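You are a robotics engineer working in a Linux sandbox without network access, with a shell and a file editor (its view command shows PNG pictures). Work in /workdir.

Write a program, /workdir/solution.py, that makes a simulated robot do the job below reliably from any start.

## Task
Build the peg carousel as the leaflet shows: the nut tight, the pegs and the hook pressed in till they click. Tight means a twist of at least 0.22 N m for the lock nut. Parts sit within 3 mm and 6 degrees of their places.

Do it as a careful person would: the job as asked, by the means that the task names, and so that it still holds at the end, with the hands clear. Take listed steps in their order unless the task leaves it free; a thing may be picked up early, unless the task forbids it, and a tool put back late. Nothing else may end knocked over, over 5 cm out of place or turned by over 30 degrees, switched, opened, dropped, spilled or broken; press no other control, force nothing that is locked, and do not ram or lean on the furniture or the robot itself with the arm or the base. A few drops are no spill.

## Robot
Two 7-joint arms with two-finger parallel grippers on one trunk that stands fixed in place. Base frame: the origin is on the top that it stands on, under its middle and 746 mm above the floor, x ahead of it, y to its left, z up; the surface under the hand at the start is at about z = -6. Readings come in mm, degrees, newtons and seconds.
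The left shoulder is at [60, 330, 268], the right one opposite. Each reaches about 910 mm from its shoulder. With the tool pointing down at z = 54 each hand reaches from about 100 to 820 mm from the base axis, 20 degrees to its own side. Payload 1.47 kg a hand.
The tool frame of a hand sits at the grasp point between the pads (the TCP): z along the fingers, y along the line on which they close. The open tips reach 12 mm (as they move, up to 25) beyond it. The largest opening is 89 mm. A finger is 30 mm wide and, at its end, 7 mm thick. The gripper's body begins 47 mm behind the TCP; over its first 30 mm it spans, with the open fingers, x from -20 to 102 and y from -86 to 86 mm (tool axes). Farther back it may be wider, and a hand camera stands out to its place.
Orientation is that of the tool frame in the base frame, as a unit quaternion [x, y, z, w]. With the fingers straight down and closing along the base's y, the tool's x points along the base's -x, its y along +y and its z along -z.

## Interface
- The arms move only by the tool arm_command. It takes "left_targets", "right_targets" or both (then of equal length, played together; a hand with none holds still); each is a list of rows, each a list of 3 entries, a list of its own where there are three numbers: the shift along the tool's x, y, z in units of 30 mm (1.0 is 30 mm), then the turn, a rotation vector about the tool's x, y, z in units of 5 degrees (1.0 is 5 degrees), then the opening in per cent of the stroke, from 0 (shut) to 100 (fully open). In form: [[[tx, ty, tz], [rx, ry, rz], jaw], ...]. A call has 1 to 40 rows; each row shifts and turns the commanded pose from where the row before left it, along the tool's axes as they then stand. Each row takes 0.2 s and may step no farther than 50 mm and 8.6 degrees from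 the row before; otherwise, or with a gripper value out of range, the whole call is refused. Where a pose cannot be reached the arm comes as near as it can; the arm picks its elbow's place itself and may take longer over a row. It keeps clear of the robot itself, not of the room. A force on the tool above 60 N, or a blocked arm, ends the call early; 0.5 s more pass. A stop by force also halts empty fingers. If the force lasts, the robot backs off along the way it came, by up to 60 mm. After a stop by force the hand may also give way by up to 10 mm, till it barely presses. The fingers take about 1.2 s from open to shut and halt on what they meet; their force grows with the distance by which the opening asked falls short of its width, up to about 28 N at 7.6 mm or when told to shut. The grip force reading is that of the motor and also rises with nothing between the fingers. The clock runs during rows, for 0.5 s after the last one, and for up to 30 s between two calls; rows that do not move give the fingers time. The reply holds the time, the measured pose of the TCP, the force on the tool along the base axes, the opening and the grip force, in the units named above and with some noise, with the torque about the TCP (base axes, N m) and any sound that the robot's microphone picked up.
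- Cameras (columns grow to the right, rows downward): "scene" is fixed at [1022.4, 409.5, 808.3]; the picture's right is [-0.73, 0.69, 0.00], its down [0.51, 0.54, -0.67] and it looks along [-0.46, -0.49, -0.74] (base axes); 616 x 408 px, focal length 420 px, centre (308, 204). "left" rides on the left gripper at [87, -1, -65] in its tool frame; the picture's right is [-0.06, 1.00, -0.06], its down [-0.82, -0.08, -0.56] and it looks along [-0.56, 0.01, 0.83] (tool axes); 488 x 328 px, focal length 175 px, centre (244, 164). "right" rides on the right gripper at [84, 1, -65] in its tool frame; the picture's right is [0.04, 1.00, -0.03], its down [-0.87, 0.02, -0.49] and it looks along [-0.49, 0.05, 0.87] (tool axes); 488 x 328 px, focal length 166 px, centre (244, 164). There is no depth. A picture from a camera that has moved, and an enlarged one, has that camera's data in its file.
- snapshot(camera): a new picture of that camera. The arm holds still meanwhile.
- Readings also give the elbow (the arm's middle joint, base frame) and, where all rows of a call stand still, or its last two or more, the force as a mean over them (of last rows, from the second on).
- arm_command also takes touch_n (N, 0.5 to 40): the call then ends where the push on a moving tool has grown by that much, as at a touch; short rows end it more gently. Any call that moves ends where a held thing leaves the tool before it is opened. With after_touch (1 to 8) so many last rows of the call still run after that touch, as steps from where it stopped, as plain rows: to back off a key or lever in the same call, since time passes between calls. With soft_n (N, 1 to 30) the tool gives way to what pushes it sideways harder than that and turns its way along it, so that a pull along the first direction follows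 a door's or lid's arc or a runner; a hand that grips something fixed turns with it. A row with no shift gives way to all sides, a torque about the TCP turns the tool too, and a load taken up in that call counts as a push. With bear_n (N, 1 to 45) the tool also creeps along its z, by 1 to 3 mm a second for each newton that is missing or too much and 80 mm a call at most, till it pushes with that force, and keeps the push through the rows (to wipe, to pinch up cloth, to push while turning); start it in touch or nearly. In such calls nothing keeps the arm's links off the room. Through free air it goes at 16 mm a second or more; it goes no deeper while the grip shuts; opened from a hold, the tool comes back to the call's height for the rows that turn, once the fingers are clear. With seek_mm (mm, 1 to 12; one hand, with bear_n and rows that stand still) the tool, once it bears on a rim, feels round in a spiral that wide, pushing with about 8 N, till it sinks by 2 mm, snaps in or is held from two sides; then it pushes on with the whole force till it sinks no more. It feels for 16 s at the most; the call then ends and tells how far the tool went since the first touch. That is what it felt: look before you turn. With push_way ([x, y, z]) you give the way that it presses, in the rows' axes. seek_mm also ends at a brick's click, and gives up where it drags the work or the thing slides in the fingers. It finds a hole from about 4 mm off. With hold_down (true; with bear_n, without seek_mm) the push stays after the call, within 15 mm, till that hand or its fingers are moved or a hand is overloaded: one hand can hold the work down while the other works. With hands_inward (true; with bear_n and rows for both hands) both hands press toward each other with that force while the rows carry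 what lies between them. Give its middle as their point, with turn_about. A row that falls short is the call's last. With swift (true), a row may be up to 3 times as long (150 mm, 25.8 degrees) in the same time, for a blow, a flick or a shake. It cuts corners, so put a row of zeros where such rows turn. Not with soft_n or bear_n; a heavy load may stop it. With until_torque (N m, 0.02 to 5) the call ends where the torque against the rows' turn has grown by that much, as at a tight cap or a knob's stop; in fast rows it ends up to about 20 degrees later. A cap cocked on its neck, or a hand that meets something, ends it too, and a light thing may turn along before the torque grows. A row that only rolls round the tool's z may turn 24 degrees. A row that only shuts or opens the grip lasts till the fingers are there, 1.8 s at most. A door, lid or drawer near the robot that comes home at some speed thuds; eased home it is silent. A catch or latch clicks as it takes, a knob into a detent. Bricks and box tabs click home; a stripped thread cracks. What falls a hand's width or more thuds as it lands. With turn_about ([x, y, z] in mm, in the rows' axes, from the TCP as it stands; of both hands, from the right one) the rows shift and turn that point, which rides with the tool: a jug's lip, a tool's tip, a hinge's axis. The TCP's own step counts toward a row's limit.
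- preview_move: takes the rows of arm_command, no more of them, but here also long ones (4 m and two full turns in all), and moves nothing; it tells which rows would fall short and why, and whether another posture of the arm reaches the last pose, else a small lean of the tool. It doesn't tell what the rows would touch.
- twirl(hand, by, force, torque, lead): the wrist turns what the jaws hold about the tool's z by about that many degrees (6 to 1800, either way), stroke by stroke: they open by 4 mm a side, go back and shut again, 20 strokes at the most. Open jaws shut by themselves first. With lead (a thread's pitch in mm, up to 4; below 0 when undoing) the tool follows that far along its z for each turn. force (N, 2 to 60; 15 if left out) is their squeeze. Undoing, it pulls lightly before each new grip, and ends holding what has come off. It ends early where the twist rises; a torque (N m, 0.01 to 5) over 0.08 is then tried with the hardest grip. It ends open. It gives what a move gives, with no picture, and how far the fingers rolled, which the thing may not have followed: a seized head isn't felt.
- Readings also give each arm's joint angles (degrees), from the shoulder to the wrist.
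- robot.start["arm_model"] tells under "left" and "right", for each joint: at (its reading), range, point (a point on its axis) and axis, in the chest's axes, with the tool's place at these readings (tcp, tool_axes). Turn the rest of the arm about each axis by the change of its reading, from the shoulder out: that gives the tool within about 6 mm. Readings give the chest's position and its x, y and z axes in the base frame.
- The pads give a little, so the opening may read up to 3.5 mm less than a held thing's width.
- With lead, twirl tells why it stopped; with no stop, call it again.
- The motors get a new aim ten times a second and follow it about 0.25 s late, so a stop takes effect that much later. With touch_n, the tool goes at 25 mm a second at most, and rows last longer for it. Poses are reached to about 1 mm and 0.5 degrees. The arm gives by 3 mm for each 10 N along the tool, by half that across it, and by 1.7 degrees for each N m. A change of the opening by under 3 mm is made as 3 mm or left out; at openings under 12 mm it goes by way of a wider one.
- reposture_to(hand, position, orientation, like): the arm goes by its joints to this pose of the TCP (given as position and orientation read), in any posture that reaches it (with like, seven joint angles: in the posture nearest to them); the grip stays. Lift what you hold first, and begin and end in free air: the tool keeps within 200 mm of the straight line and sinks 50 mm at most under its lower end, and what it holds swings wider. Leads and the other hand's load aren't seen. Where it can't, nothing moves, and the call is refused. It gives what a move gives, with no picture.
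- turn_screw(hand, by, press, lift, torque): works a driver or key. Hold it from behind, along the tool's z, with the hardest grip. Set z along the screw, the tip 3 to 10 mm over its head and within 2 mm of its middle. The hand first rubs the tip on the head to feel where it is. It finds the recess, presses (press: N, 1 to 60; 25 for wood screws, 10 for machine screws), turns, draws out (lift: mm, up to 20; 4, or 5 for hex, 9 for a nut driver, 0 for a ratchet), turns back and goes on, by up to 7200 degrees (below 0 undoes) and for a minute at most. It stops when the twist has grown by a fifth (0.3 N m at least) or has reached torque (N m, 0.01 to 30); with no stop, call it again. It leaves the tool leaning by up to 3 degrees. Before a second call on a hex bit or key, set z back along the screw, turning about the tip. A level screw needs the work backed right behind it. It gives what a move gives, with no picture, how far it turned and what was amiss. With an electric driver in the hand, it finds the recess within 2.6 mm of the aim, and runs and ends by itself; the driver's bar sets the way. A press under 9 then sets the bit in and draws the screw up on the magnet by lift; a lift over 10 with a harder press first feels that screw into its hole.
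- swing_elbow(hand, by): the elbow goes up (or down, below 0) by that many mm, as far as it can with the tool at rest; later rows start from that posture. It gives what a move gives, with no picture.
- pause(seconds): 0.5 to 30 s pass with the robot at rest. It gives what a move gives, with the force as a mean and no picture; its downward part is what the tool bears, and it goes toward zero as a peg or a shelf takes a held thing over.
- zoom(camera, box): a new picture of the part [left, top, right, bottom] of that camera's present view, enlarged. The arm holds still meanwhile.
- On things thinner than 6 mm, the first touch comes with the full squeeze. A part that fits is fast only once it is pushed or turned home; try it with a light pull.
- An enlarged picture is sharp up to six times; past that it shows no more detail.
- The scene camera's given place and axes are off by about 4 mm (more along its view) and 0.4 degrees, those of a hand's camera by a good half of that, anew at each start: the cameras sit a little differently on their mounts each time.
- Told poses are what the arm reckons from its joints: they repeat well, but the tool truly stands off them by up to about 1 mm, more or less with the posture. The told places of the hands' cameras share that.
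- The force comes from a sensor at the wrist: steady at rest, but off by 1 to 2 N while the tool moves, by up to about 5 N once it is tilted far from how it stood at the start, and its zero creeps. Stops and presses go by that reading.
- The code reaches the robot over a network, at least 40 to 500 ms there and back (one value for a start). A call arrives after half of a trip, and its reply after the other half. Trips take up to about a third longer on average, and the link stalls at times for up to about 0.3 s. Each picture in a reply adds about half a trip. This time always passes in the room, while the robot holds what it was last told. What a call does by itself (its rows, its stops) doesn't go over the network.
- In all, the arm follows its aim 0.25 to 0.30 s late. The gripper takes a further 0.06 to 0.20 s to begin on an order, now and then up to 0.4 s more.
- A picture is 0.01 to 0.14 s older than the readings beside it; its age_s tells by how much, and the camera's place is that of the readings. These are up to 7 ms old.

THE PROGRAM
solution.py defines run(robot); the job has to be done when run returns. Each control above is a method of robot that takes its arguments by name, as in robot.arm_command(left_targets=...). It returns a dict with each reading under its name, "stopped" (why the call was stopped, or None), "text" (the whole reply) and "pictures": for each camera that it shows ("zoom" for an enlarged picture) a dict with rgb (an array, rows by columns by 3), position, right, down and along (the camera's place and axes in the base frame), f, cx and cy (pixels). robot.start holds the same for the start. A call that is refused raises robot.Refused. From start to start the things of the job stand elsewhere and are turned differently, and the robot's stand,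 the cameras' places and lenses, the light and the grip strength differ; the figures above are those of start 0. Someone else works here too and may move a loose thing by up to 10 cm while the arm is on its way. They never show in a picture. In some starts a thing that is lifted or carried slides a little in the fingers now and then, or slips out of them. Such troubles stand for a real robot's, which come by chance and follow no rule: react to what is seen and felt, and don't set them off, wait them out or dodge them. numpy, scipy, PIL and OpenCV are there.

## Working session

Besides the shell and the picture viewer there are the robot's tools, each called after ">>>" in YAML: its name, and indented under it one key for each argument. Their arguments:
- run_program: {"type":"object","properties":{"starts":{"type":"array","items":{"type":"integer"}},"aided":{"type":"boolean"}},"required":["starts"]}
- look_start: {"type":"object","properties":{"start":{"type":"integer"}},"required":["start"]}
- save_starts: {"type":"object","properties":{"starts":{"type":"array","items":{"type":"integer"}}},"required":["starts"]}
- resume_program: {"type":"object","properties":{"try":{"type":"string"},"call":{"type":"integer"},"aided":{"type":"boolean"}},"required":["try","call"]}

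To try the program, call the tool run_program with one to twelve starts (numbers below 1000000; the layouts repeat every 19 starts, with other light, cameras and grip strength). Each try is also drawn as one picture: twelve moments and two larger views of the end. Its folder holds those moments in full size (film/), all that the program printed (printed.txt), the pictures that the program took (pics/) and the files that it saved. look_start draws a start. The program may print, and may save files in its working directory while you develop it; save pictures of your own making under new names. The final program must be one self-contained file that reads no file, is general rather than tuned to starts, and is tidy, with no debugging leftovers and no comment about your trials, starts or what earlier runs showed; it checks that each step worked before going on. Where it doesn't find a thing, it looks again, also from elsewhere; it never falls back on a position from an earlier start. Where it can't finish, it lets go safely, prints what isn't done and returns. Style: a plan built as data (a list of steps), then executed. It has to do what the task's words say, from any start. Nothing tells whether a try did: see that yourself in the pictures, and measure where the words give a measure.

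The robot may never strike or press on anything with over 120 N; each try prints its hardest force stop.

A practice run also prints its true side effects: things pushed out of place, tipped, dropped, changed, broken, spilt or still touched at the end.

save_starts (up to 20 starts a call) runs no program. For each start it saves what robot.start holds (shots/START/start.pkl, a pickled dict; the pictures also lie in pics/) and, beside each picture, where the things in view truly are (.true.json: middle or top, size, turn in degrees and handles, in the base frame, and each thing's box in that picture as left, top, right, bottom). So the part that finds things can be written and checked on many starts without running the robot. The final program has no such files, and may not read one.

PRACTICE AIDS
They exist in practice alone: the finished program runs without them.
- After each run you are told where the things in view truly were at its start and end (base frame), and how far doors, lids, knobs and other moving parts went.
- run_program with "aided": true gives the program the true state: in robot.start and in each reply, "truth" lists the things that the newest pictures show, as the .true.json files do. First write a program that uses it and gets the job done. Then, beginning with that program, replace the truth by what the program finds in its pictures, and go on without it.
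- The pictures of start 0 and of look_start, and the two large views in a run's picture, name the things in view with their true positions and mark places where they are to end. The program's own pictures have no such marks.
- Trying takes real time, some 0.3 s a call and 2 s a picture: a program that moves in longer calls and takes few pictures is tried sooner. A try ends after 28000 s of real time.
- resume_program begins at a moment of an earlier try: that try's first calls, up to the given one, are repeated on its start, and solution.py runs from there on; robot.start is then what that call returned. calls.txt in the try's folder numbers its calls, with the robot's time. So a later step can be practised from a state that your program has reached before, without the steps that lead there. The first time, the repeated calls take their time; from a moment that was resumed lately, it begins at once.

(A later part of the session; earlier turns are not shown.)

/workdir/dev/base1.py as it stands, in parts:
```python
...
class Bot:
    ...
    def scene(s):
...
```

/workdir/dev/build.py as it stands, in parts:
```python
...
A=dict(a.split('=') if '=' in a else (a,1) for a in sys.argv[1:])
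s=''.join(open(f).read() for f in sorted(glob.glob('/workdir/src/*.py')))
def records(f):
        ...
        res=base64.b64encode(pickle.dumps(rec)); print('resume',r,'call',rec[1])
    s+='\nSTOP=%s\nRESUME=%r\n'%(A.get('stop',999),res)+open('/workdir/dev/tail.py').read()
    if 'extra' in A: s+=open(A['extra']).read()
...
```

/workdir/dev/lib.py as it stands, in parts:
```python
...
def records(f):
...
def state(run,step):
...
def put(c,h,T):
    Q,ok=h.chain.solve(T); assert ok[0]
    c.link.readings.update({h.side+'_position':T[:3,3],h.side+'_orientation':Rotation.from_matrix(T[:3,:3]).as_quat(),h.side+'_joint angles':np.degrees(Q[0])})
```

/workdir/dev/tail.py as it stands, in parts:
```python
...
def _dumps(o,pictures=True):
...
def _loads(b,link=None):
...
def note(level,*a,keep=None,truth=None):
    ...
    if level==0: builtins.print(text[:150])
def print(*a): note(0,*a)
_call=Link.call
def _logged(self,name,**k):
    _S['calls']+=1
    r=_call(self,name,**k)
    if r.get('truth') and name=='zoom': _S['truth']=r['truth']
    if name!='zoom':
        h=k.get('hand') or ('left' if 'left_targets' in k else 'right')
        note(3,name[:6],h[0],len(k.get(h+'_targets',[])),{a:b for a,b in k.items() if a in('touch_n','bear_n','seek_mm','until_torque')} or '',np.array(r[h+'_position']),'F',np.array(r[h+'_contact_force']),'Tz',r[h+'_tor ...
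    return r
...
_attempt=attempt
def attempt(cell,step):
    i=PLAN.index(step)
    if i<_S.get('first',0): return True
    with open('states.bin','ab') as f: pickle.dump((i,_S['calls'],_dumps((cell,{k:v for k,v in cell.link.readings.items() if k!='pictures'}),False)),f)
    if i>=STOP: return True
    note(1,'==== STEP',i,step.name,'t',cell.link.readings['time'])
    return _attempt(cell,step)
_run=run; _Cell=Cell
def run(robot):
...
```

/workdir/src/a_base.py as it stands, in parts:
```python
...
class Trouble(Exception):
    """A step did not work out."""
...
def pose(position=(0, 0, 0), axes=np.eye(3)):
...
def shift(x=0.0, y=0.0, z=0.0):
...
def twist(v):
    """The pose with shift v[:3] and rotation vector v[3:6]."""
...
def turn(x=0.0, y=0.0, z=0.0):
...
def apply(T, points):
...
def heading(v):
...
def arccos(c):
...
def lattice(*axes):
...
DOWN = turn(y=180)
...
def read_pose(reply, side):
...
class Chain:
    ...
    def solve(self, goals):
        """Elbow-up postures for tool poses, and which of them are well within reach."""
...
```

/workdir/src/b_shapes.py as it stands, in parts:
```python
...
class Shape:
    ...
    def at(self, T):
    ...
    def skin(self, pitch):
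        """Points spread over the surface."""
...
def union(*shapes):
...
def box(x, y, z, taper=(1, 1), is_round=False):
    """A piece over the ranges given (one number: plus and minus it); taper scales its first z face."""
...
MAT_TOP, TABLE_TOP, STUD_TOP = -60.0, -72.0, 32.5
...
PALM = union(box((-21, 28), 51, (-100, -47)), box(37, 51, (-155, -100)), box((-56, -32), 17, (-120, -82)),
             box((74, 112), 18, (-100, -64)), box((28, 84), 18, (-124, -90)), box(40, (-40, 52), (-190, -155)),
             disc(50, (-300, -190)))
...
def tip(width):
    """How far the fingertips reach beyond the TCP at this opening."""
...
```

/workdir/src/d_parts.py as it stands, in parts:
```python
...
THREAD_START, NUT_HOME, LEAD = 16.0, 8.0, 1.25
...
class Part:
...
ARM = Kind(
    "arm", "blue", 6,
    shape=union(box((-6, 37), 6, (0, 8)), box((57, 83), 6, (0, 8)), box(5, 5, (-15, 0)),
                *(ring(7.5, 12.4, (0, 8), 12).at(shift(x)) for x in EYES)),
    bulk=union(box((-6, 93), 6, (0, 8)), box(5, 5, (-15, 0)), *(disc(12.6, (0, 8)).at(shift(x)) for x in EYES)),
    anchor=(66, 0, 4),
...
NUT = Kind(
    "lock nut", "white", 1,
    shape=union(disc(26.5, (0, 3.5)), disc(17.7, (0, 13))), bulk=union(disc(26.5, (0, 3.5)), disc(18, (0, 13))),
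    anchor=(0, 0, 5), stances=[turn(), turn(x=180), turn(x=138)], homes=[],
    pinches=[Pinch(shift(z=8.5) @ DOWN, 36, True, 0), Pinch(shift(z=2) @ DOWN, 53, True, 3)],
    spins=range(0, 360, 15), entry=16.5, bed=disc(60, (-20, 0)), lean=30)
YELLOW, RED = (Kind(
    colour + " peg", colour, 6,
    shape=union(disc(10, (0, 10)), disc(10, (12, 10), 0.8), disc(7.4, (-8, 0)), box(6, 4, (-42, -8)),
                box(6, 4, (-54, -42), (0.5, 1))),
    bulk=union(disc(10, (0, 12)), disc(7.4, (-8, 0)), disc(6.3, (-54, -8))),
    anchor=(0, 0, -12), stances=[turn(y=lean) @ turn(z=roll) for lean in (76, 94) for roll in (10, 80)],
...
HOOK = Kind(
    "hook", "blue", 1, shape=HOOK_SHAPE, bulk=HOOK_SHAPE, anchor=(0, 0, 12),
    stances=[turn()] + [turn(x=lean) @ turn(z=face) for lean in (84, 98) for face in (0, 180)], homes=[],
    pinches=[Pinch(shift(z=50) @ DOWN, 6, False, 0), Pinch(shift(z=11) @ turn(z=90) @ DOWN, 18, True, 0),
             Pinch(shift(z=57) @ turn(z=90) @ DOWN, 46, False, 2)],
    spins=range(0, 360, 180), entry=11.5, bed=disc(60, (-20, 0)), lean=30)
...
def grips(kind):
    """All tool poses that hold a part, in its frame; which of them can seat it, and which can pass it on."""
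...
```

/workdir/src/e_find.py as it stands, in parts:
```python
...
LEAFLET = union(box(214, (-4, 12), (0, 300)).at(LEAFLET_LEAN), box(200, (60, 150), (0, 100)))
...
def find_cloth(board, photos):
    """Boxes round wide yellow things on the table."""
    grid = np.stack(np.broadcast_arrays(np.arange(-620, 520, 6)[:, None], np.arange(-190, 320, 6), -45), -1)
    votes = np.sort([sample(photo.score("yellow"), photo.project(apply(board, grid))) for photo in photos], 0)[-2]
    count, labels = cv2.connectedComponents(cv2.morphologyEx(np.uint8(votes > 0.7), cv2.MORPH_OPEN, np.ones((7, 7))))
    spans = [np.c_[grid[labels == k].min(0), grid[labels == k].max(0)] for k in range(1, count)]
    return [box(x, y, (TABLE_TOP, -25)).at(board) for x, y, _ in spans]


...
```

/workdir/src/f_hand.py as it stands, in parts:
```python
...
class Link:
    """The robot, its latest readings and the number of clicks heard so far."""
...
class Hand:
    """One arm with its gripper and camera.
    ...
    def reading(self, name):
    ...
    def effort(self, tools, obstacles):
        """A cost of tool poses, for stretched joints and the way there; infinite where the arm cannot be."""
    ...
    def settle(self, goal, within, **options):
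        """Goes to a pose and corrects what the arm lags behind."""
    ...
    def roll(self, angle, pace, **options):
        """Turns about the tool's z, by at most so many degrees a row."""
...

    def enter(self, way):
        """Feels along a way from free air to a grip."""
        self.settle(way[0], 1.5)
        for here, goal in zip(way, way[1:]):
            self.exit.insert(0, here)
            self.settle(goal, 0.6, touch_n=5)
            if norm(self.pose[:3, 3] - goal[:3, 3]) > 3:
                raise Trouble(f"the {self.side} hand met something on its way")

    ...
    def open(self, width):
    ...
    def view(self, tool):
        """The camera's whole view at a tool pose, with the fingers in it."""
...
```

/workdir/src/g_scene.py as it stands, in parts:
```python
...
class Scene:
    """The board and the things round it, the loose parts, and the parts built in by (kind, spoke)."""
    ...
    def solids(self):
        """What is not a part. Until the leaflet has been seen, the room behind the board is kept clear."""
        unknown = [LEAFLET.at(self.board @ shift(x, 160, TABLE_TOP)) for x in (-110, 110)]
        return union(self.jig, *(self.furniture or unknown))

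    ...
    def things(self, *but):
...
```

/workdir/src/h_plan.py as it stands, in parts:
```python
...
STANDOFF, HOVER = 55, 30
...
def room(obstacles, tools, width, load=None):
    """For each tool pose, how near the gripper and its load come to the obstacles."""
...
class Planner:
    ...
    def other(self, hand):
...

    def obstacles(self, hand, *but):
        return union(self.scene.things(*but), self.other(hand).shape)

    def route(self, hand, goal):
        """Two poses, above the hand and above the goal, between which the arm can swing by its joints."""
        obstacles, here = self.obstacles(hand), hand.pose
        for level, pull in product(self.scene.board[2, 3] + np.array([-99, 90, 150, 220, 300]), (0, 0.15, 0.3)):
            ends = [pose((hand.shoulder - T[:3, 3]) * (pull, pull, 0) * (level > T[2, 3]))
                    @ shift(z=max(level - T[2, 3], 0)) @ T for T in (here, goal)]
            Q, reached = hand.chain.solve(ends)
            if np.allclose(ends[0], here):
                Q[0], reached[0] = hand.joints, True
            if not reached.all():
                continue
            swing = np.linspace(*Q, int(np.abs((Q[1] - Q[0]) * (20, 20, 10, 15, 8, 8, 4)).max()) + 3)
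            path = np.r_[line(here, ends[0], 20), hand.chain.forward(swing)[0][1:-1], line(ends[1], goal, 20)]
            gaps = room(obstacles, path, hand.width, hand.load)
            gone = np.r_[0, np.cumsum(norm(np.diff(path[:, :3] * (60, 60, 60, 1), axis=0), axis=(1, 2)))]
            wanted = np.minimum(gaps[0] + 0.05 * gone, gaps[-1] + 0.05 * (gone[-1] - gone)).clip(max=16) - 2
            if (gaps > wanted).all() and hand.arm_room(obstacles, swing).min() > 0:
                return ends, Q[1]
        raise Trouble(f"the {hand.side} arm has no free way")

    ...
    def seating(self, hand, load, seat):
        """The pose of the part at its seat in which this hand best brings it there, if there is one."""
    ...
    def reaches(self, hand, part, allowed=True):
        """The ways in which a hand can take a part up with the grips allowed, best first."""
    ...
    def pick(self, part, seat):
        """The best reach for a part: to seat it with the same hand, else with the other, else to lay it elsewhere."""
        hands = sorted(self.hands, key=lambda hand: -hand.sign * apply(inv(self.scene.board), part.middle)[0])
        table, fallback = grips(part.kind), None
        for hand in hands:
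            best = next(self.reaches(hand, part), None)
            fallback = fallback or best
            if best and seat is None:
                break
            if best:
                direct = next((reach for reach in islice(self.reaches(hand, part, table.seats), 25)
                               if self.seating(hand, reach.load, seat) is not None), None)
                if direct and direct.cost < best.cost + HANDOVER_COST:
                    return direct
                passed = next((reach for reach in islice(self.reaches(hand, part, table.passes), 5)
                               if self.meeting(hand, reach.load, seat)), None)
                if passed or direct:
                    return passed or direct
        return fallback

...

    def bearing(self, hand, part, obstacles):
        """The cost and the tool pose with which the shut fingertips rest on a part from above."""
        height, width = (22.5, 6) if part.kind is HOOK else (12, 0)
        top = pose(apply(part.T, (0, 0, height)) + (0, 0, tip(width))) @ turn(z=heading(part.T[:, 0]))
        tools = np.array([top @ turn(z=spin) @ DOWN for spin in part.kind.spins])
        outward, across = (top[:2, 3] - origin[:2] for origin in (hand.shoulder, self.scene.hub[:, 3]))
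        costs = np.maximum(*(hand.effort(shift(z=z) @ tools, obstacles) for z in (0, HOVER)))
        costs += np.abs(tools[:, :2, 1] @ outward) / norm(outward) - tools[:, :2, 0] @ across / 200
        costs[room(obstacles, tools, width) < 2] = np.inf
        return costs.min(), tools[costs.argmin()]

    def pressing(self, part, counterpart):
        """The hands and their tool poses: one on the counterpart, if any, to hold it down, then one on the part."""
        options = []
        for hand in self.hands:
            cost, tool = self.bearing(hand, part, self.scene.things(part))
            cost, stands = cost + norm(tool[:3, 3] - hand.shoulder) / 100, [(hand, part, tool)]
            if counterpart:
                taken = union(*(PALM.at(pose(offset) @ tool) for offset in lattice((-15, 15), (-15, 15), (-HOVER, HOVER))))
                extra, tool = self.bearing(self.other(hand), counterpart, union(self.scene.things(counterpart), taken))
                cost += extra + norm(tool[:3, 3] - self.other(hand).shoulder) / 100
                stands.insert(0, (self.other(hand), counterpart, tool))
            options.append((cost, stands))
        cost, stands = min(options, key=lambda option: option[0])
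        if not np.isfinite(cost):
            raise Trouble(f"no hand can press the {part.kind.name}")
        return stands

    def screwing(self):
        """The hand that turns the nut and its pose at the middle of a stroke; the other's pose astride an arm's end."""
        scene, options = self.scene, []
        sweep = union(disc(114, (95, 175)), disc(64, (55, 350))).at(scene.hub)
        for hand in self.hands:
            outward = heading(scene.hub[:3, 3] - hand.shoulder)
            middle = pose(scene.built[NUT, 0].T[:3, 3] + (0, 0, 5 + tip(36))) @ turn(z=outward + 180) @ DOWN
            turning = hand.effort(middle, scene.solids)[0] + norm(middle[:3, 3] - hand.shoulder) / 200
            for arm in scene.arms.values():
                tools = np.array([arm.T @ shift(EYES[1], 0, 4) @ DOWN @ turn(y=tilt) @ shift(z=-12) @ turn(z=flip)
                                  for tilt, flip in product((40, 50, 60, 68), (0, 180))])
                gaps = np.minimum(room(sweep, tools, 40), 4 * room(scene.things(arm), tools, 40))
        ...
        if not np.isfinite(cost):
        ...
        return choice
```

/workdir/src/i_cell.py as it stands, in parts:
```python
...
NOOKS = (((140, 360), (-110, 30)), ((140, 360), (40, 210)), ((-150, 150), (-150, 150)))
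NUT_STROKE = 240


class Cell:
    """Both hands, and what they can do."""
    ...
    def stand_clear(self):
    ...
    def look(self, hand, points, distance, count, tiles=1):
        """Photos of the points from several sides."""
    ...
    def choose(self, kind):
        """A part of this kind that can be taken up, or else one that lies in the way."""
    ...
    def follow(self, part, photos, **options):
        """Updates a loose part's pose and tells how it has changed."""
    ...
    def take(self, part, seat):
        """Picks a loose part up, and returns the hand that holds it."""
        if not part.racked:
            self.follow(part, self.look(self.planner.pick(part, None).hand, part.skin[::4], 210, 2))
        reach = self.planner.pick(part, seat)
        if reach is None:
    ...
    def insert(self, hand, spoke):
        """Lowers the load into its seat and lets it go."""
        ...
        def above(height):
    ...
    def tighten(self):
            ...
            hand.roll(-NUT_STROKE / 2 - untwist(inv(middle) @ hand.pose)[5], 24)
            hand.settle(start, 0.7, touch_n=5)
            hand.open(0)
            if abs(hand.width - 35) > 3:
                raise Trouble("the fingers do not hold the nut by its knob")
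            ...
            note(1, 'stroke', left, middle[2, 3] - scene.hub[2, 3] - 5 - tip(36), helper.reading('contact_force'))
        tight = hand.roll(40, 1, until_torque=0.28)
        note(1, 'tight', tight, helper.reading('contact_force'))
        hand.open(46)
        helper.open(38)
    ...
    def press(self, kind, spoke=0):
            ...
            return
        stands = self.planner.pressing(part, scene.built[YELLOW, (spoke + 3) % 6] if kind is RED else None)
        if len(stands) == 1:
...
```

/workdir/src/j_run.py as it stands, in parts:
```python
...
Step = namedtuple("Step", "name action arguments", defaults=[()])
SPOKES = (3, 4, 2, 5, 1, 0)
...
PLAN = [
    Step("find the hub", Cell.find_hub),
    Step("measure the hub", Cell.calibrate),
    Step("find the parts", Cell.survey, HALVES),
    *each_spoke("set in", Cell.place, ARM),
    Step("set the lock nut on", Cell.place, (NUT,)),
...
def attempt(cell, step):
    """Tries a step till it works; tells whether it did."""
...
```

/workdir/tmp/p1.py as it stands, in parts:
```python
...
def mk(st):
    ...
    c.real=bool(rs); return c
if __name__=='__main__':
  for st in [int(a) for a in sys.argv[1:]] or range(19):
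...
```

View /workdir/tmp/a.png

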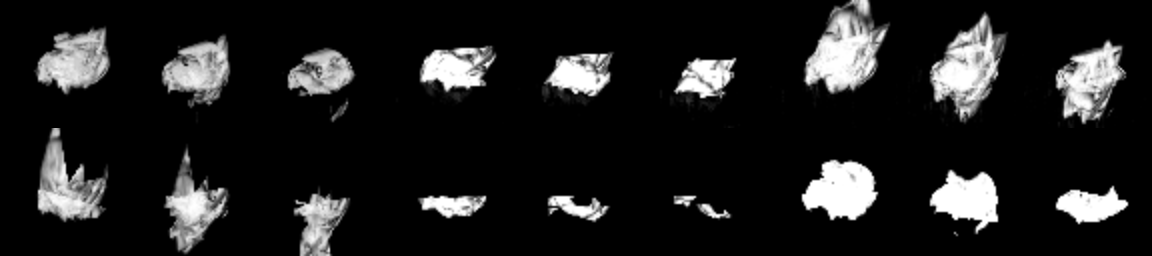

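```bash
cd /workdir; export OMP_NUM_THREADS=1 OPENBLAS_NUM_THREADS=1; cat > dev/ed.py <<'E'
import glob
def sub(old,new):
    hits=[f for f in glob.glob('/workdir/src/*.py')+['/workdir/dev/tail.py'] if old in open(f).read()]
    assert len(hits)==1 and open(hits[0]).read().count(old)==1,(hits,old)
    s=open(hits[0]).read(); open(hits[0],'w').write(s.replace(old,new))
def between(a,b,new):
    """replace from a (incl.) up to b (excl.)"""
    hits=[f for f in glob.glob('/workdir/src/*.py')+['/workdir/dev/tail.py'] if a in open(f).read()]
    assert len(hits)==1 and open(hits[0]).read().count(a)==1,(hits,a)
    s=open(hits[0]).read(); i=s.index(a); j=s.index(b,i+1) if b else len(s); open(hits[0],'w').write(s[:i]+new+s[j:])
E
cat > tmp/e.py <<'E'
import sys; sys.path.insert(0,'dev')
from ed import *
sub('''np.uint8(votes > 0.7), cv2.MORPH_OPEN, np.ones((7, 7))''','''np.uint8(votes > 0.5), cv2.MORPH_OPEN, np.ones((8, 8))''')
sub('''    return [box(x, y, (TABLE_TOP, -25)).at(board) for x, y, _ in spans]''','''    return [box(x + (inset, -inset), y + (inset, -inset), (TABLE_TOP, top)).at(board)
            for x, y, _ in spans for inset, top in ((0, -30), (20, 10))]''')
sub('''        """What is not a part. Until the leaflet has been seen, the room behind the board is kept clear."""
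        unknown = [LEAFLET.at(self.board @ shift(x, 160, TABLE_TOP)) for x in (-110, 110)]
        return union(self.jig, *(self.furniture or unknown))''','''        """What is not a part. Until it has been seen, the room over the table and behind the board is kept clear."""
        unknown = union(box(900, 900, (TABLE_TOP, 0)), *(LEAFLET.at(shift(x, 160, TABLE_TOP)) for x in (-110, 110)))
        return union(self.jig, *(self.furniture or [unknown.at(self.board)]))''')
sub('''        for level, pull in product(self.scene.board[2, 3] + np.array([-99, 90, 150, 220, 300]), (0, 0.15, 0.3)):
            ends = [pose((hand.shoulder - T[:3, 3]) * (pull, pull, 0) * (level > T[2, 3]))
                    @ shift(z=max(level - T[2, 3], 0)) @ T for T in (here, goal)]''','''        levels = self.scene.board[2, 3] + np.array([-99, 90, 150, 220, 300])
        for margin, back, level, pull in product((16, 8), (0, 90), levels, (0, 0.15, 0.3)):
            ends = [pose((hand.shoulder - T[:3, 3]) * (pull, pull, 0) * (level > T[2, 3]))
                    @ shift(z=max(level - T[2, 3], 0)) @ T for T in np.array([here, goal]) @ shift(z=-back)]''')
sub(".clip(max=16) - 2",".clip(max=margin) - 2")
sub('''        tight = hand.roll(40, 1, until_torque=0.28)
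        note(1, 'tight', tight, helper.reading('contact_force'))
''','''        tight = hand.wrench(1.45 * TIGHT, zero) > 1.15 * TIGHT
''')
sub('''            hand.settle(start, 0.7, touch_n=5)
            hand.open(0)
''','''            hand.settle(start, 1, touch_n=5)
            zero = hand.reading("torque")[2]
            hand.open(0)
''')
sub("NUT_STROKE = 240\n","NUT_STROKE, TIGHT = 240, 0.22\n")
sub('''    def enter(self, way):''','''    def wrench(self, torque, zero):
        """Turns on in small steps till this twist (N m) stays at rest; returns the greatest twist felt."""
        felt = [0]
        while len(felt) < 30 and max(felt) < torque:
            self.roll(1.5, 1.5)
            felt.append(abs(self.reading("torque")[2] - zero))
        note(1, 'wrench', np.array(felt))
        return max(felt)

    def enter(self, way):''')
sub('''        if not part.racked:
            self.follow(part, self.look(self.planner.pick(part, None).hand, part.skin[::4], 210, 2))
''','''        if not part.racked:
            self.follow(part, self.look(self.planner.by_side(part)[0], part.skin[::4], 210, 2))
''')
sub('''        hands = sorted(self.hands, key=lambda hand: -hand.sign * apply(inv(self.scene.board), part.middle)[0])
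        table, fallback = grips(part.kind), None
        for hand in hands:''','''        table, fallback = grips(part.kind), None
        for hand in self.by_side(part):''')
sub('''    def obstacles(self, hand, *but):''','''    def by_side(self, part):
        """Both hands, first the one on the part's side."""
        return sorted(self.hands, key=lambda hand: -hand.sign * apply(inv(self.scene.board), part.middle)[0])

    def obstacles(self, hand, *but):''')
sub('''    return _attempt(cell,step)
''','''    try: ok=_attempt(cell,step)
    except Exception: ok=False; note(1,traceback.format_exc()); builtins.print(i,traceback.format_exc()[-150:])
    if not ok: note(0,'FAILED',i)
    return ok or (i>10 and not STRICT)
''')
E
python tmp/e.py; sed -i "s/s+='\\\\nSTOP=%s/s+='\\\\nSTRICT=%s'%A.get('strict',0)+'\\\\nSTOP=%s/" dev/build.py; grep STRICT dev/build.py
cat > tmp/t.py <<'E'
import sys; sys.path.insert(0,'/workdir/dev'); sys.path.insert(0,'tmp')
from p1 import *
c=mk(0); s=c.scene; pl=c.planner
for spoke in SPOKES:
    seat=s.seat(ARM,spoke); p=c.choose(ARM); table=grips(ARM)
    print(spoke,apply(inv(s.board),p.middle),p.racked,heading((inv(s.board)@p.T)[:,0]),p.T[2,2])
    for h in c.hands:
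        rs=list(islice(pl.reaches(h,p,table.seats),25)); b=next(pl.reaches(h,p),None)
        print('  ',h.side,b and round(b.cost,1),[(round(r.cost,1),pl.seating(h,r.load,seat) is not None) for r in rs[:8]])
    s.loose.remove(p); s.built[ARM,spoke]=Part(ARM,seat)
E
python tmp/t.py | sed 's/np.float64//g'
```

```text
    s+='\nSTRICT=%s'%A.get('strict',0)+'\nSTOP=%s\nRESUME=%r\n'%(A.get('stop',999),res)+open('/workdir/dev/tail.py').read()
3 [-247.29 -105.71  -45.19] True -0.3224659778089125 0.9999999999976101
   left None []
   right 1.6 [((1.6), True), ((1.7), True), ((1.8), True), ((1.9), True), ((1.9), True), ((1.9), True), ((2.0), True), ((2.1), True)]
4 [-247.21   20.54  -45.19] True -0.15235247278240305 0.9999999999983034
   left 3.4 [((3.4), False), ((3.6), False), ((3.7), False), ((3.8), False)]
   right 1.6 [((1.6), True), ((1.8), True), ((1.8), True), ((1.9), True), ((2.0), True), ((2.0), True), ((2.0), True), ((2.0), True)]
2 [-150.31  -40.14  -46.46] False 156.59820766911196 0.9995532468981119
   left 3.7 []
   right 0.5 [((0.5), False), ((0.6), True), ((1.4), False), ((1.6), False), ((1.6), True), ((1.7), True)]
5 [ -53.61 -119.01  -54.48] False -1.787796596288486 0.9878451808425063
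   left None []
   right 0.6 []
1 [-328.8   144.75  -65.87] False 50.278563625321326 0.9582563527720184
   left None []
   right 1.0 [((2.8), True), ((2.8), True), ((3.8), True)]
0 [-359.93  -21.35  -60.22] False -88.71930411332355 -0.9998465096504454
   left None []
   right 2.2 []
```

```bash
cd /workdir; export OMP_NUM_THREADS=1 OPENBLAS_NUM_THREADS=1; cat > dev/mock.py <<'E'
"""kinematic mock: perception always agrees, no contacts"""
import lib
from lib import *
class Mock:
    class Refused(Exception): pass
    def __init__(s,c): s.c=c; s.n=0; c.link.robot=s
    def out(s,**k): s.n+=1; return dict(s.c.link.readings,**{'stopped':None,'heard':None,**k})
    def hand(s,side): return s.c.hands[side=='right']
    def set(s,h,T,Q=None):
        if Q is None:
            Q,ok=h.chain.solve(T); Q=Q[0]
        s.c.link.readings.update({h.side+'_position':T[:3,3],h.side+'_orientation':Rotation.from_matrix(T[:3,:3]).as_quat(),h.side+'_joint angles':np.degrees(Q)})
    def arm_command(s,left_targets=None,right_targets=None,**k):
        h=s.c.hands[left_targets is None]; T=read_pose(s.c.link.readings,h.side); rows=left_targets or right_targets
        assert len(rows)<=40
        for t,r,j in rows: T=T@twist(np.r_[np.array(t)*30,np.array(r)*5]); assert 0<=j<=100
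        s.set(h,T); w=h.side+'_gripper_width'
        if j>0: s.c.link.readings[w]=j*.888
        elif not h.load: s.c.link.readings[w]=getattr(h,'want',0)
        return s.out(heard='snap' if k.get('touch_n',0)>20 else None)
    def reposture_to(s,hand,position,orientation,like):
        s.set(s.hand(hand),pose(position,Rotation.from_quat(orientation).as_matrix()),np.radians(like)); return s.out()
    def pause(s,**k): return s.out()
_g=Hand.grasp
def grasp(self,part,pinch,*a): self.want=pinch.width; _g(self,part,pinch,*a); self.want=0
Hand.grasp=grasp
Hand.photograph=lambda self,*a,**k: self.view(self.pose)
Scene.refit=lambda self,part,*a,**k: part.T
Scene.inspect=lambda *a: None
Cell.survey=lambda *a: None
def tighten(self): self.planner.screwing(); self.scene.built[NUT,0].T=self.scene.hub@shift(z=NUT_HOME); self.stand_clear()
PLAN[:]=[Step(p.name,tighten) if p.action is Cell.tighten else p for p in PLAN]
def latest(st,step=3):
    rs=[r for r in sorted(glob.glob('/workdir/runs/*_start*/states.bin')) if int(r.split('_start')[1].split('/')[0])%19==st and any(x[0]==step for x in records(r))]
    return rs[-1].split('/')[-2] if rs else None
if __name__=='__main__':
  for a in sys.argv[1:] or map(str,range(19)):
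    run=a if '_' in a else latest(int(a))
    if not run: continue
    c=state(run,3); m=Mock(c); out=[]; t0=time.time(); lib.print=lambda t: out.append(t.replace('set in ','').replace('the ','').replace(' peg',''))
    if os.environ.get('V'): lib.VERBOSE=1; lib.print=print
    for step in PLAN[3:]:
        b=lib._dumps((c,c.link.readings),False)
        try: ok=attempt(c,step)
        except KeyError: continue
        if not ok:
            kind=step.arguments[0] if step.arguments else None; c0=lib._loads(b,c.link)[0]
            out.append('FAIL '+str([apply(inv(c.scene.board),q.middle).round().tolist() for q in c0.scene.loose if q.kind is kind])); open('/workdir/tmp/fail%s_%d.bin'%(a,PLAN.index(step)),'wb').write(b)
    print(run,'%.0fs'%(time.time()-t0),m.n,' | '.join(dict.fromkeys(out)),flush=True)
E
(python dev/mock.py 0 1 6 & python dev/mock.py 11 14 17; wait) 2>&1 | tail -40
```

```text
015_start0 33s 429 arm 4: arm has to be taken anew | press in red 3: no hand can press red | FAIL [] | press in red 5: no hand can press red
015_start11 34s 346 arm 1: arm has to be taken anew | yellow 6: fingers cannot get at yellow | yellow 6: no yellow is to be seen | FAIL [[226.0, 144.0, -57.0]] | red 1: red has to be taken anew | press in red 3: no hand can press red | FAIL [] | press in red 5: no hand can press red | set hook on: fingers cannot get at hook | set hook on: no hook is to be seen | FAIL [[197.0, -101.0, -52.0]]
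015_start14 34s 469 arm 4: arm has to be taken anew | set lock nut on: no lock nut is to be seen | FAIL [] | yellow 2: yellow has to be taken anew | red 2: red has to be taken anew | press in red 3: no hand can press red
015_start1 48s 497 arm 6: arm has to be taken anew | yellow 2: yellow has to be taken anew | yellow 6: a hook lay in way | yellow 6: a red lay in way | yellow 6: fingers cannot get at yellow | yellow 6: no yellow is to be seen | FAIL [[230.0, -72.0, -49.0]] | red 1: red has to be taken anew
015_start6 30s 425 red 1: red has to be taken anew | red 6: fingers cannot get at red | red 6: no red is to be seen | FAIL [[249.0, -31.0, -52.0]]
015_start17 50s 403 yellow 1: yellow has to be taken anew | yellow 6: fingers cannot get at yellow | yellow 6: no yellow is to be seen | FAIL [[238.0, -49.0, -35.0]]
```

```bash
cd /workdir; export OMP_NUM_THREADS=1 OPENBLAS_NUM_THREADS=1; cat >> dev/lib.py <<'E'
def failed(name):
    link=Link.__new__(Link); c,link.readings=_loads(open('/workdir/tmp/fail%s.bin'%name,'rb').read(),link); link.clicks=0; return c
E
cat > tmp/t.py <<'E'
import sys; sys.path.insert(0,'/workdir/dev')
from lib import *
for n,sp in (('0_31',2),('0_33',1),('11_31',2),('14_31',2)):
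    c=failed(n); s=c.scene; pl=c.planner; p=s.built[RED,sp]
    print(n,apply(inv(s.board),s.furniture[0].corners[0]).min(0))
    for h in c.hands:
        cost,tool=pl.bearing(h,p,s.things(p)); tools=np.array([tool@turn(z=a) for a in range(0,360,30)])
        print(h.side,cost,heading(tool[:,0]),h.effort(tools,s.things(p)).round(1),room(s.things(p),tools,0).round())
E
python tmp/t.py
```

```text
0_31 [-188.77  156.77  -77.63]
left 0.7773724516703736 -49.01146247024437 [0.6 0.7 0.9 1.  1.1 1.9 inf 0.6 0.1 0.2 0.3 0.5] [12. 12. 12. 12. 12. 12. 12. 12. 12. 12. 12. 12.]
right 0.9021551231276351 25.98853752975562 [0.2 0.2 0.2 0.4 0.5 1.5 inf 1.  0.5 0.4 0.3 0.2] [12. 12. 12. 12. 12. 12. 12. 12. 12. 12. 12. 12.]
0_33 [-188.77  156.77  -77.63]
left 0.9029677019192561 -34.011462470244375 [0.2 0.2 0.3 0.4 0.5 1.1 inf 1.4 0.5 0.4 0.2 0.2] [12. 12. 12. 12. 12. 12. 12. 12. 12. 12. 12. 12.]
right 0.2763965813541803 55.98853752975562 [0.  0.2 0.3 0.4 0.6 0.8 inf inf 0.5 0.3 0.2 0.1] [12. 12. 12. 12. 12. 12. 12. 12. 12. 12. 12. 12.]
11_31 [-197.31  166.3   -77.63]
left 0.7756403446730071 -57.83149114023906 [0.6 0.7 0.9 1.  1.1 1.9 inf 0.6 0.1 0.2 0.4 0.5] [12. 12. 12. 12. 12. 12. 12. 12. 12. 12. 12. 12.]
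right 0.8527189245748032 17.16850885976095 [0.2 0.2 0.3 0.4 0.5 1.5 inf 1.1 0.5 0.4 0.3 0.2] [12. 12. 12. 12. 12. 12. 12. 12. 12. 12. 12. 12.]
14_31 [-284.51  177.73  -77.63]
left 0.34409986596923114 -46.48766914490847 [0.2 0.2 0.3 0.5 0.6 1.7 inf 0.8 0.5 0.3 0.2 0.2] [12. 12. 12. 12. 12. 12. 12. 12. 12. 12. 12. 12.]
right 0.7761637673197944 43.51233085509153 [0.1 0.2 0.3 0.4 0.6 1.5 inf 1.  0.5 0.3 0.2 0.1] [12. 12. 12. 12. 12. 12. 12. 12. 12. 12. 12. 12.]
```

```bash
cd /workdir; export OMP_NUM_THREADS=1 OPENBLAS_NUM_THREADS=1; cat > tmp/e.py <<'E'
import sys; sys.path.insert(0,'dev')
from ed import *
between("    def bearing(self","    def screwing(self",'''    def bearing(self, hand, part, obstacles):
        """A cost, and the stand (hand, part, tool pose) in which the shut fingertips rest on a part from above."""
        height, width, tilts = (22.5, 6, [0]) if part.kind is HOOK else (12, 0, (0, -15, 15, -30, 30))
        top = pose(apply(part.T, (0, 0, height))) @ turn(z=heading(part.T[:, 0]))
        angles = lattice(part.kind.spins, tilts)
        tools = np.array([top @ turn(z=spin) @ DOWN @ turn(y=tilt) @ shift(16 * np.sign(tilt), 0, -tip(width))
                          for spin, tilt in angles])
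        outward, across = (top[:2, 3] - origin[:2] for origin in (hand.shoulder, self.scene.hub[:, 3]))
        costs = np.maximum(*(hand.effort(shift(z=z) @ tools, obstacles) for z in (0, HOVER))) + np.abs(angles[:, 1]) / 8
        costs += np.abs(tools[:, :2, 1] @ outward) / norm(outward) - tools[:, :2, 0] @ across / 200 + norm(outward) / 100
        costs[room(obstacles, tools, width) < 2] = np.inf
        return costs.min(), (hand, part, tools[costs.argmin()])

    def pressing(self, part, counterparts):
        """The stands of the hands: one on any of the counterparts, to hold it down, and then one on the part."""
        options = []
        for hand in self.hands:
            cost, stand = self.bearing(hand, part, self.scene.things(part))
            taken = [PALM.at(pose(offset) @ stand[2]) for offset in lattice((-15, 15), (-15, 15), (-HOVER, HOVER))]
            for counterpart in counterparts:
                extra, hold = self.bearing(self.other(hand), counterpart, union(self.scene.things(counterpart), *taken))
                options.append((cost + extra / 2 - norm(counterpart.middle - part.middle) / 15, [hold, stand]))
            if not counterparts:
                options.append((cost, [stand]))
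        cost, stands = min(options, key=lambda option: option[0])
        if not np.isfinite(cost):
            raise Trouble(f"no hand can press the {part.kind.name}")
        note(1, 'pressing', [(hand.side, round(arccos(-tool[2, 2]))) for hand, _, tool in stands], cost)
        return stands

''')
sub("stands = self.planner.pressing(part, scene.built[YELLOW, (spoke + 3) % 6] if kind is RED else None)","stands = self.planner.pressing(part, [scene.built[YELLOW, (spoke + k) % 6] for k in (2, 3, 4) if kind is RED])")
E
python tmp/e.py; (python dev/mock.py 0 1 6 & V=1 python dev/mock.py 11 14 17 | grep -i "press"; wait) 2>&1 | tail -60
```

```text
pressed 28 [-20.86  12.47 -90.4 ] [array([ 0.3, -0.4, -0.1]), array([-1. ,  1. , -0.5])]
pressing [('left', 0)] 5.04
pressed 16 [-11.72   3.22 -47.2 ] [array([ 0.3, -0.4, -0.1]), array([-1. ,  1. , -0.5])]
pressed 28 [-23.43   6.44 -90.4 ] [array([ 0.3, -0.4, -0.1]), array([-1. ,  1. , -0.5])]
pressing [('left', 0)] 4.68
pressed 16 [-11.12   4.89 -47.2 ] [array([ 0.3, -0.4, -0.1]), array([-1. ,  1. , -0.5])]
pressed 28 [-22.24   9.78 -90.4 ] [array([ 0.3, -0.4, -0.1]), array([-1. ,  1. , -0.5])]
pressing [('left', 0)] 4.66
pressed 16 [-11.73   3.18 -47.2 ] [array([ 0.3, -0.4, -0.1]), array([-1. ,  1. , -0.5])]
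pressed 28 [-23.45   6.37 -90.4 ] [array([ 0.3, -0.4, -0.1]), array([-1. ,  1. , -0.5])]
pressing [('left', 0), ('right', 0)] -3.74
pressed 16 [ -9.64  -7.4  -47.2 ] [array([ 0.3, -0.4, -0.1]), array([-1. ,  1. , -0.5])]
pressed 28 [-19.28 -14.79 -90.4 ] [array([ 0.3, -0.4, -0.1]), array([-1. ,  1. , -0.5])]
pressing [('right', 0), ('left', 0)] -3.41
pressed 16 [-11.31   4.44 -47.2 ] [array([ 0.3, -0.4, -0.1]), array([-1. ,  1. , -0.5])]
pressed 28 [-22.62   8.89 -90.4 ] [array([ 0.3, -0.4, -0.1]), array([-1. ,  1. , -0.5])]
pressing [('left', 15), ('right', 0)] -2.91
pressed 16 [ -8.17  -8.99 -47.2 ] [array([ 0.3, -0.4, -0.1]), array([-1. ,  1. , -0.5])]
pressed 28 [-16.35 -17.98 -90.4 ] [array([ 0.3, -0.4, -0.1]), array([-1. ,  1. , -0.5])]
pressing [('right', 0), ('left', 0)] -4.11
pressed 16 [-11.92   2.36 -47.2 ] [array([ 0.3, -0.4, -0.1]), array([-1. ,  1. , -0.5])]
pressed 28 [-23.84   4.72 -90.4 ] [array([ 0.3, -0.4, -0.1]), array([-1. ,  1. , -0.5])]
pressing [('right', 0), ('left', 0)] -4.45
pressed 16 [-11.04   5.07 -47.2 ] [array([ 0.3, -0.4, -0.1]), array([-1. ,  1. , -0.5])]
pressed 28 [-22.09  10.13 -90.4 ] [array([ 0.3, -0.4, -0.1]), array([-1. ,  1. , -0.5])]
pressing [('right', 0), ('left', 0)] -4.72
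pressed 16 [-1015_start1 49s 469 arm 6: arm has to be taken anew | yellow 2: yellow has to be taken anew | yellow 6: a hook lay in way | yellow 6: a red lay in way | yellow 6: fingers cannot get at yellow | yellow 6: no yellow is to be seen | FAIL [[230.0, -72.0, -49.0]] | red 1: red has to be taken anew
015_start6 32s 426 red 1: red has to be taken anew | red 6: fingers cannot get at red | red 6: no red is to be seen | FAIL [[249.0, -31.0, -52.0]]
1.97   2.05 -47.2 ] [array([ 0.3, -0.4, -0.1]), array([-1. ,  1. , -0.5])]
pressed 28 [-23.95   4.11 -90.4 ] [array([ 0.3, -0.4, -0.1]), array([-1. ,  1. , -0.5])]
pressing [('left', 0)] 5.93
pressed 16 [-11.21   4.68 -47.2 ] [array([ 0.3, -0.4, -0.1]), array([-1. ,  1. , -0.5])]
pressed 28 [-22.42   9.36 -90.4 ] [array([ 0.3, -0.4, -0.1]), array([-1. ,  1. , -0.5])]
pressing [('right', 0)] 5.55
pressed 16 [-10.78  -5.61 -47.2 ] [array([ 0.1,  0.4, -0.1]), array([ 0.7, -0.4, -0.4])]
pressed 28 [-21.55 -11.23 -90.4 ] [array([ 0.1,  0.4, -0.1]), array([ 0.7, -0.4, -0.4])]
pressing [('right', 0)] 5.72
pressed 16 [-10.77  -5.62 -47.2 ] [array([ 0.1,  0.4, -0.1]), array([ 0.7, -0.4, -0.4])]
pressed 28 [-21.55 -11.23 -90.4 ] [array([ 0.1,  0.4, -0.1]), array([ 0.7, -0.4, -0.4])]
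pressing [('right', 0)] 5.38
pressed 16 [ -9.96  -6.95 -47.2 ] [array([ 0.1,  0.4, -0.1]), array([ 0.7, -0.4, -0.4])]
pressed 28 [-19.93 -13.91 -90.4 ] [array([ 0.1,  0.4, -0.1]), array([ 0.7, -0.4, -0.4])]
pressing [('right', 0)] 6.11
pressed 16 [-10.16  -6.66 -47.2 ] [array([ 0.1,  0.4, -0.1]), array([ 0.7, -0.4, -0.4])]
pressed 28 [-20.32 -13.32 -90.4 ] [array([ 0.1,  0.4, -0.1]), array([ 0.7, -0.4, -0.4])]
pressing [('right', 0)] 5.49
pressed 16 [ -9.15  -7.99 -47.2 ] [array([ 0.1,  0.4, -0.1]), array([ 0.7, -0.4, -0.4])]
pressed 28 [-18.31 -15.98 -90.4 ] [array([ 0.1,  0.4, -0.1]), array([ 0.7, -0.4, -0.4])]
pressing [('right', 0), ('left', 0)] -3.4
pressed 16 [-10.71   5.73 -47.2 ] [array([ 0.1,  0.4, -0.1]), array([ 0.7, -0.4, -0.4])]
pressed 28 [-21.43  11.46 -90.4 ] [array([ 0.1,  0.4, -0.1]), array([ 0.7, -0.4, -0.4])]
pressing [('right', 15), ('left', 0)] -2.93
pressed 16 [ -9.42   7.68 -47.2 ] [array([ 0.1,  0.4, -0.1]), array([ 0.7, -0.4, -0.4])]
pressed 28 [-18.84  15.35 -90.4 ] [array([ 0.1,  0.4, -0.1]), array([ 0.7, -0.4, -0.4])]
pressing [('right', 0), ('left', 0)] -4.27
pressed 16 [-10.81   5.55 -47.2 ] [array([ 0.1,  0.4, -0.1]), array([ 0.7, -0.4, -0.4])]
pressed 28 [-21.62  11.1  -90.4 ] [array([ 0.1,  0.4, -0.1]), array([ 0.7, -0.4, -0.4])]
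pressing [('right', 0)] 6.57
pressed 16 [-10.08  -6.79 -47.2 ] [array([ 0.1,  0.4, -0.1]), array([ 0.7, -0.4, -0.4])]
pressed 28 [-20.15 -13.58 -90.4 ] [array([ 0.1,  0.4, -0.1]), array([ 0.7, -0.4, -0.4])]
```

```bash
cd /workdir; sed -i "s/^def print(\*a): note(0,\*a)/def print(*a): note(1,'TROUBLE',*a)/" dev/tail.py; python dev/build.py
```

```text
1854 lines
```

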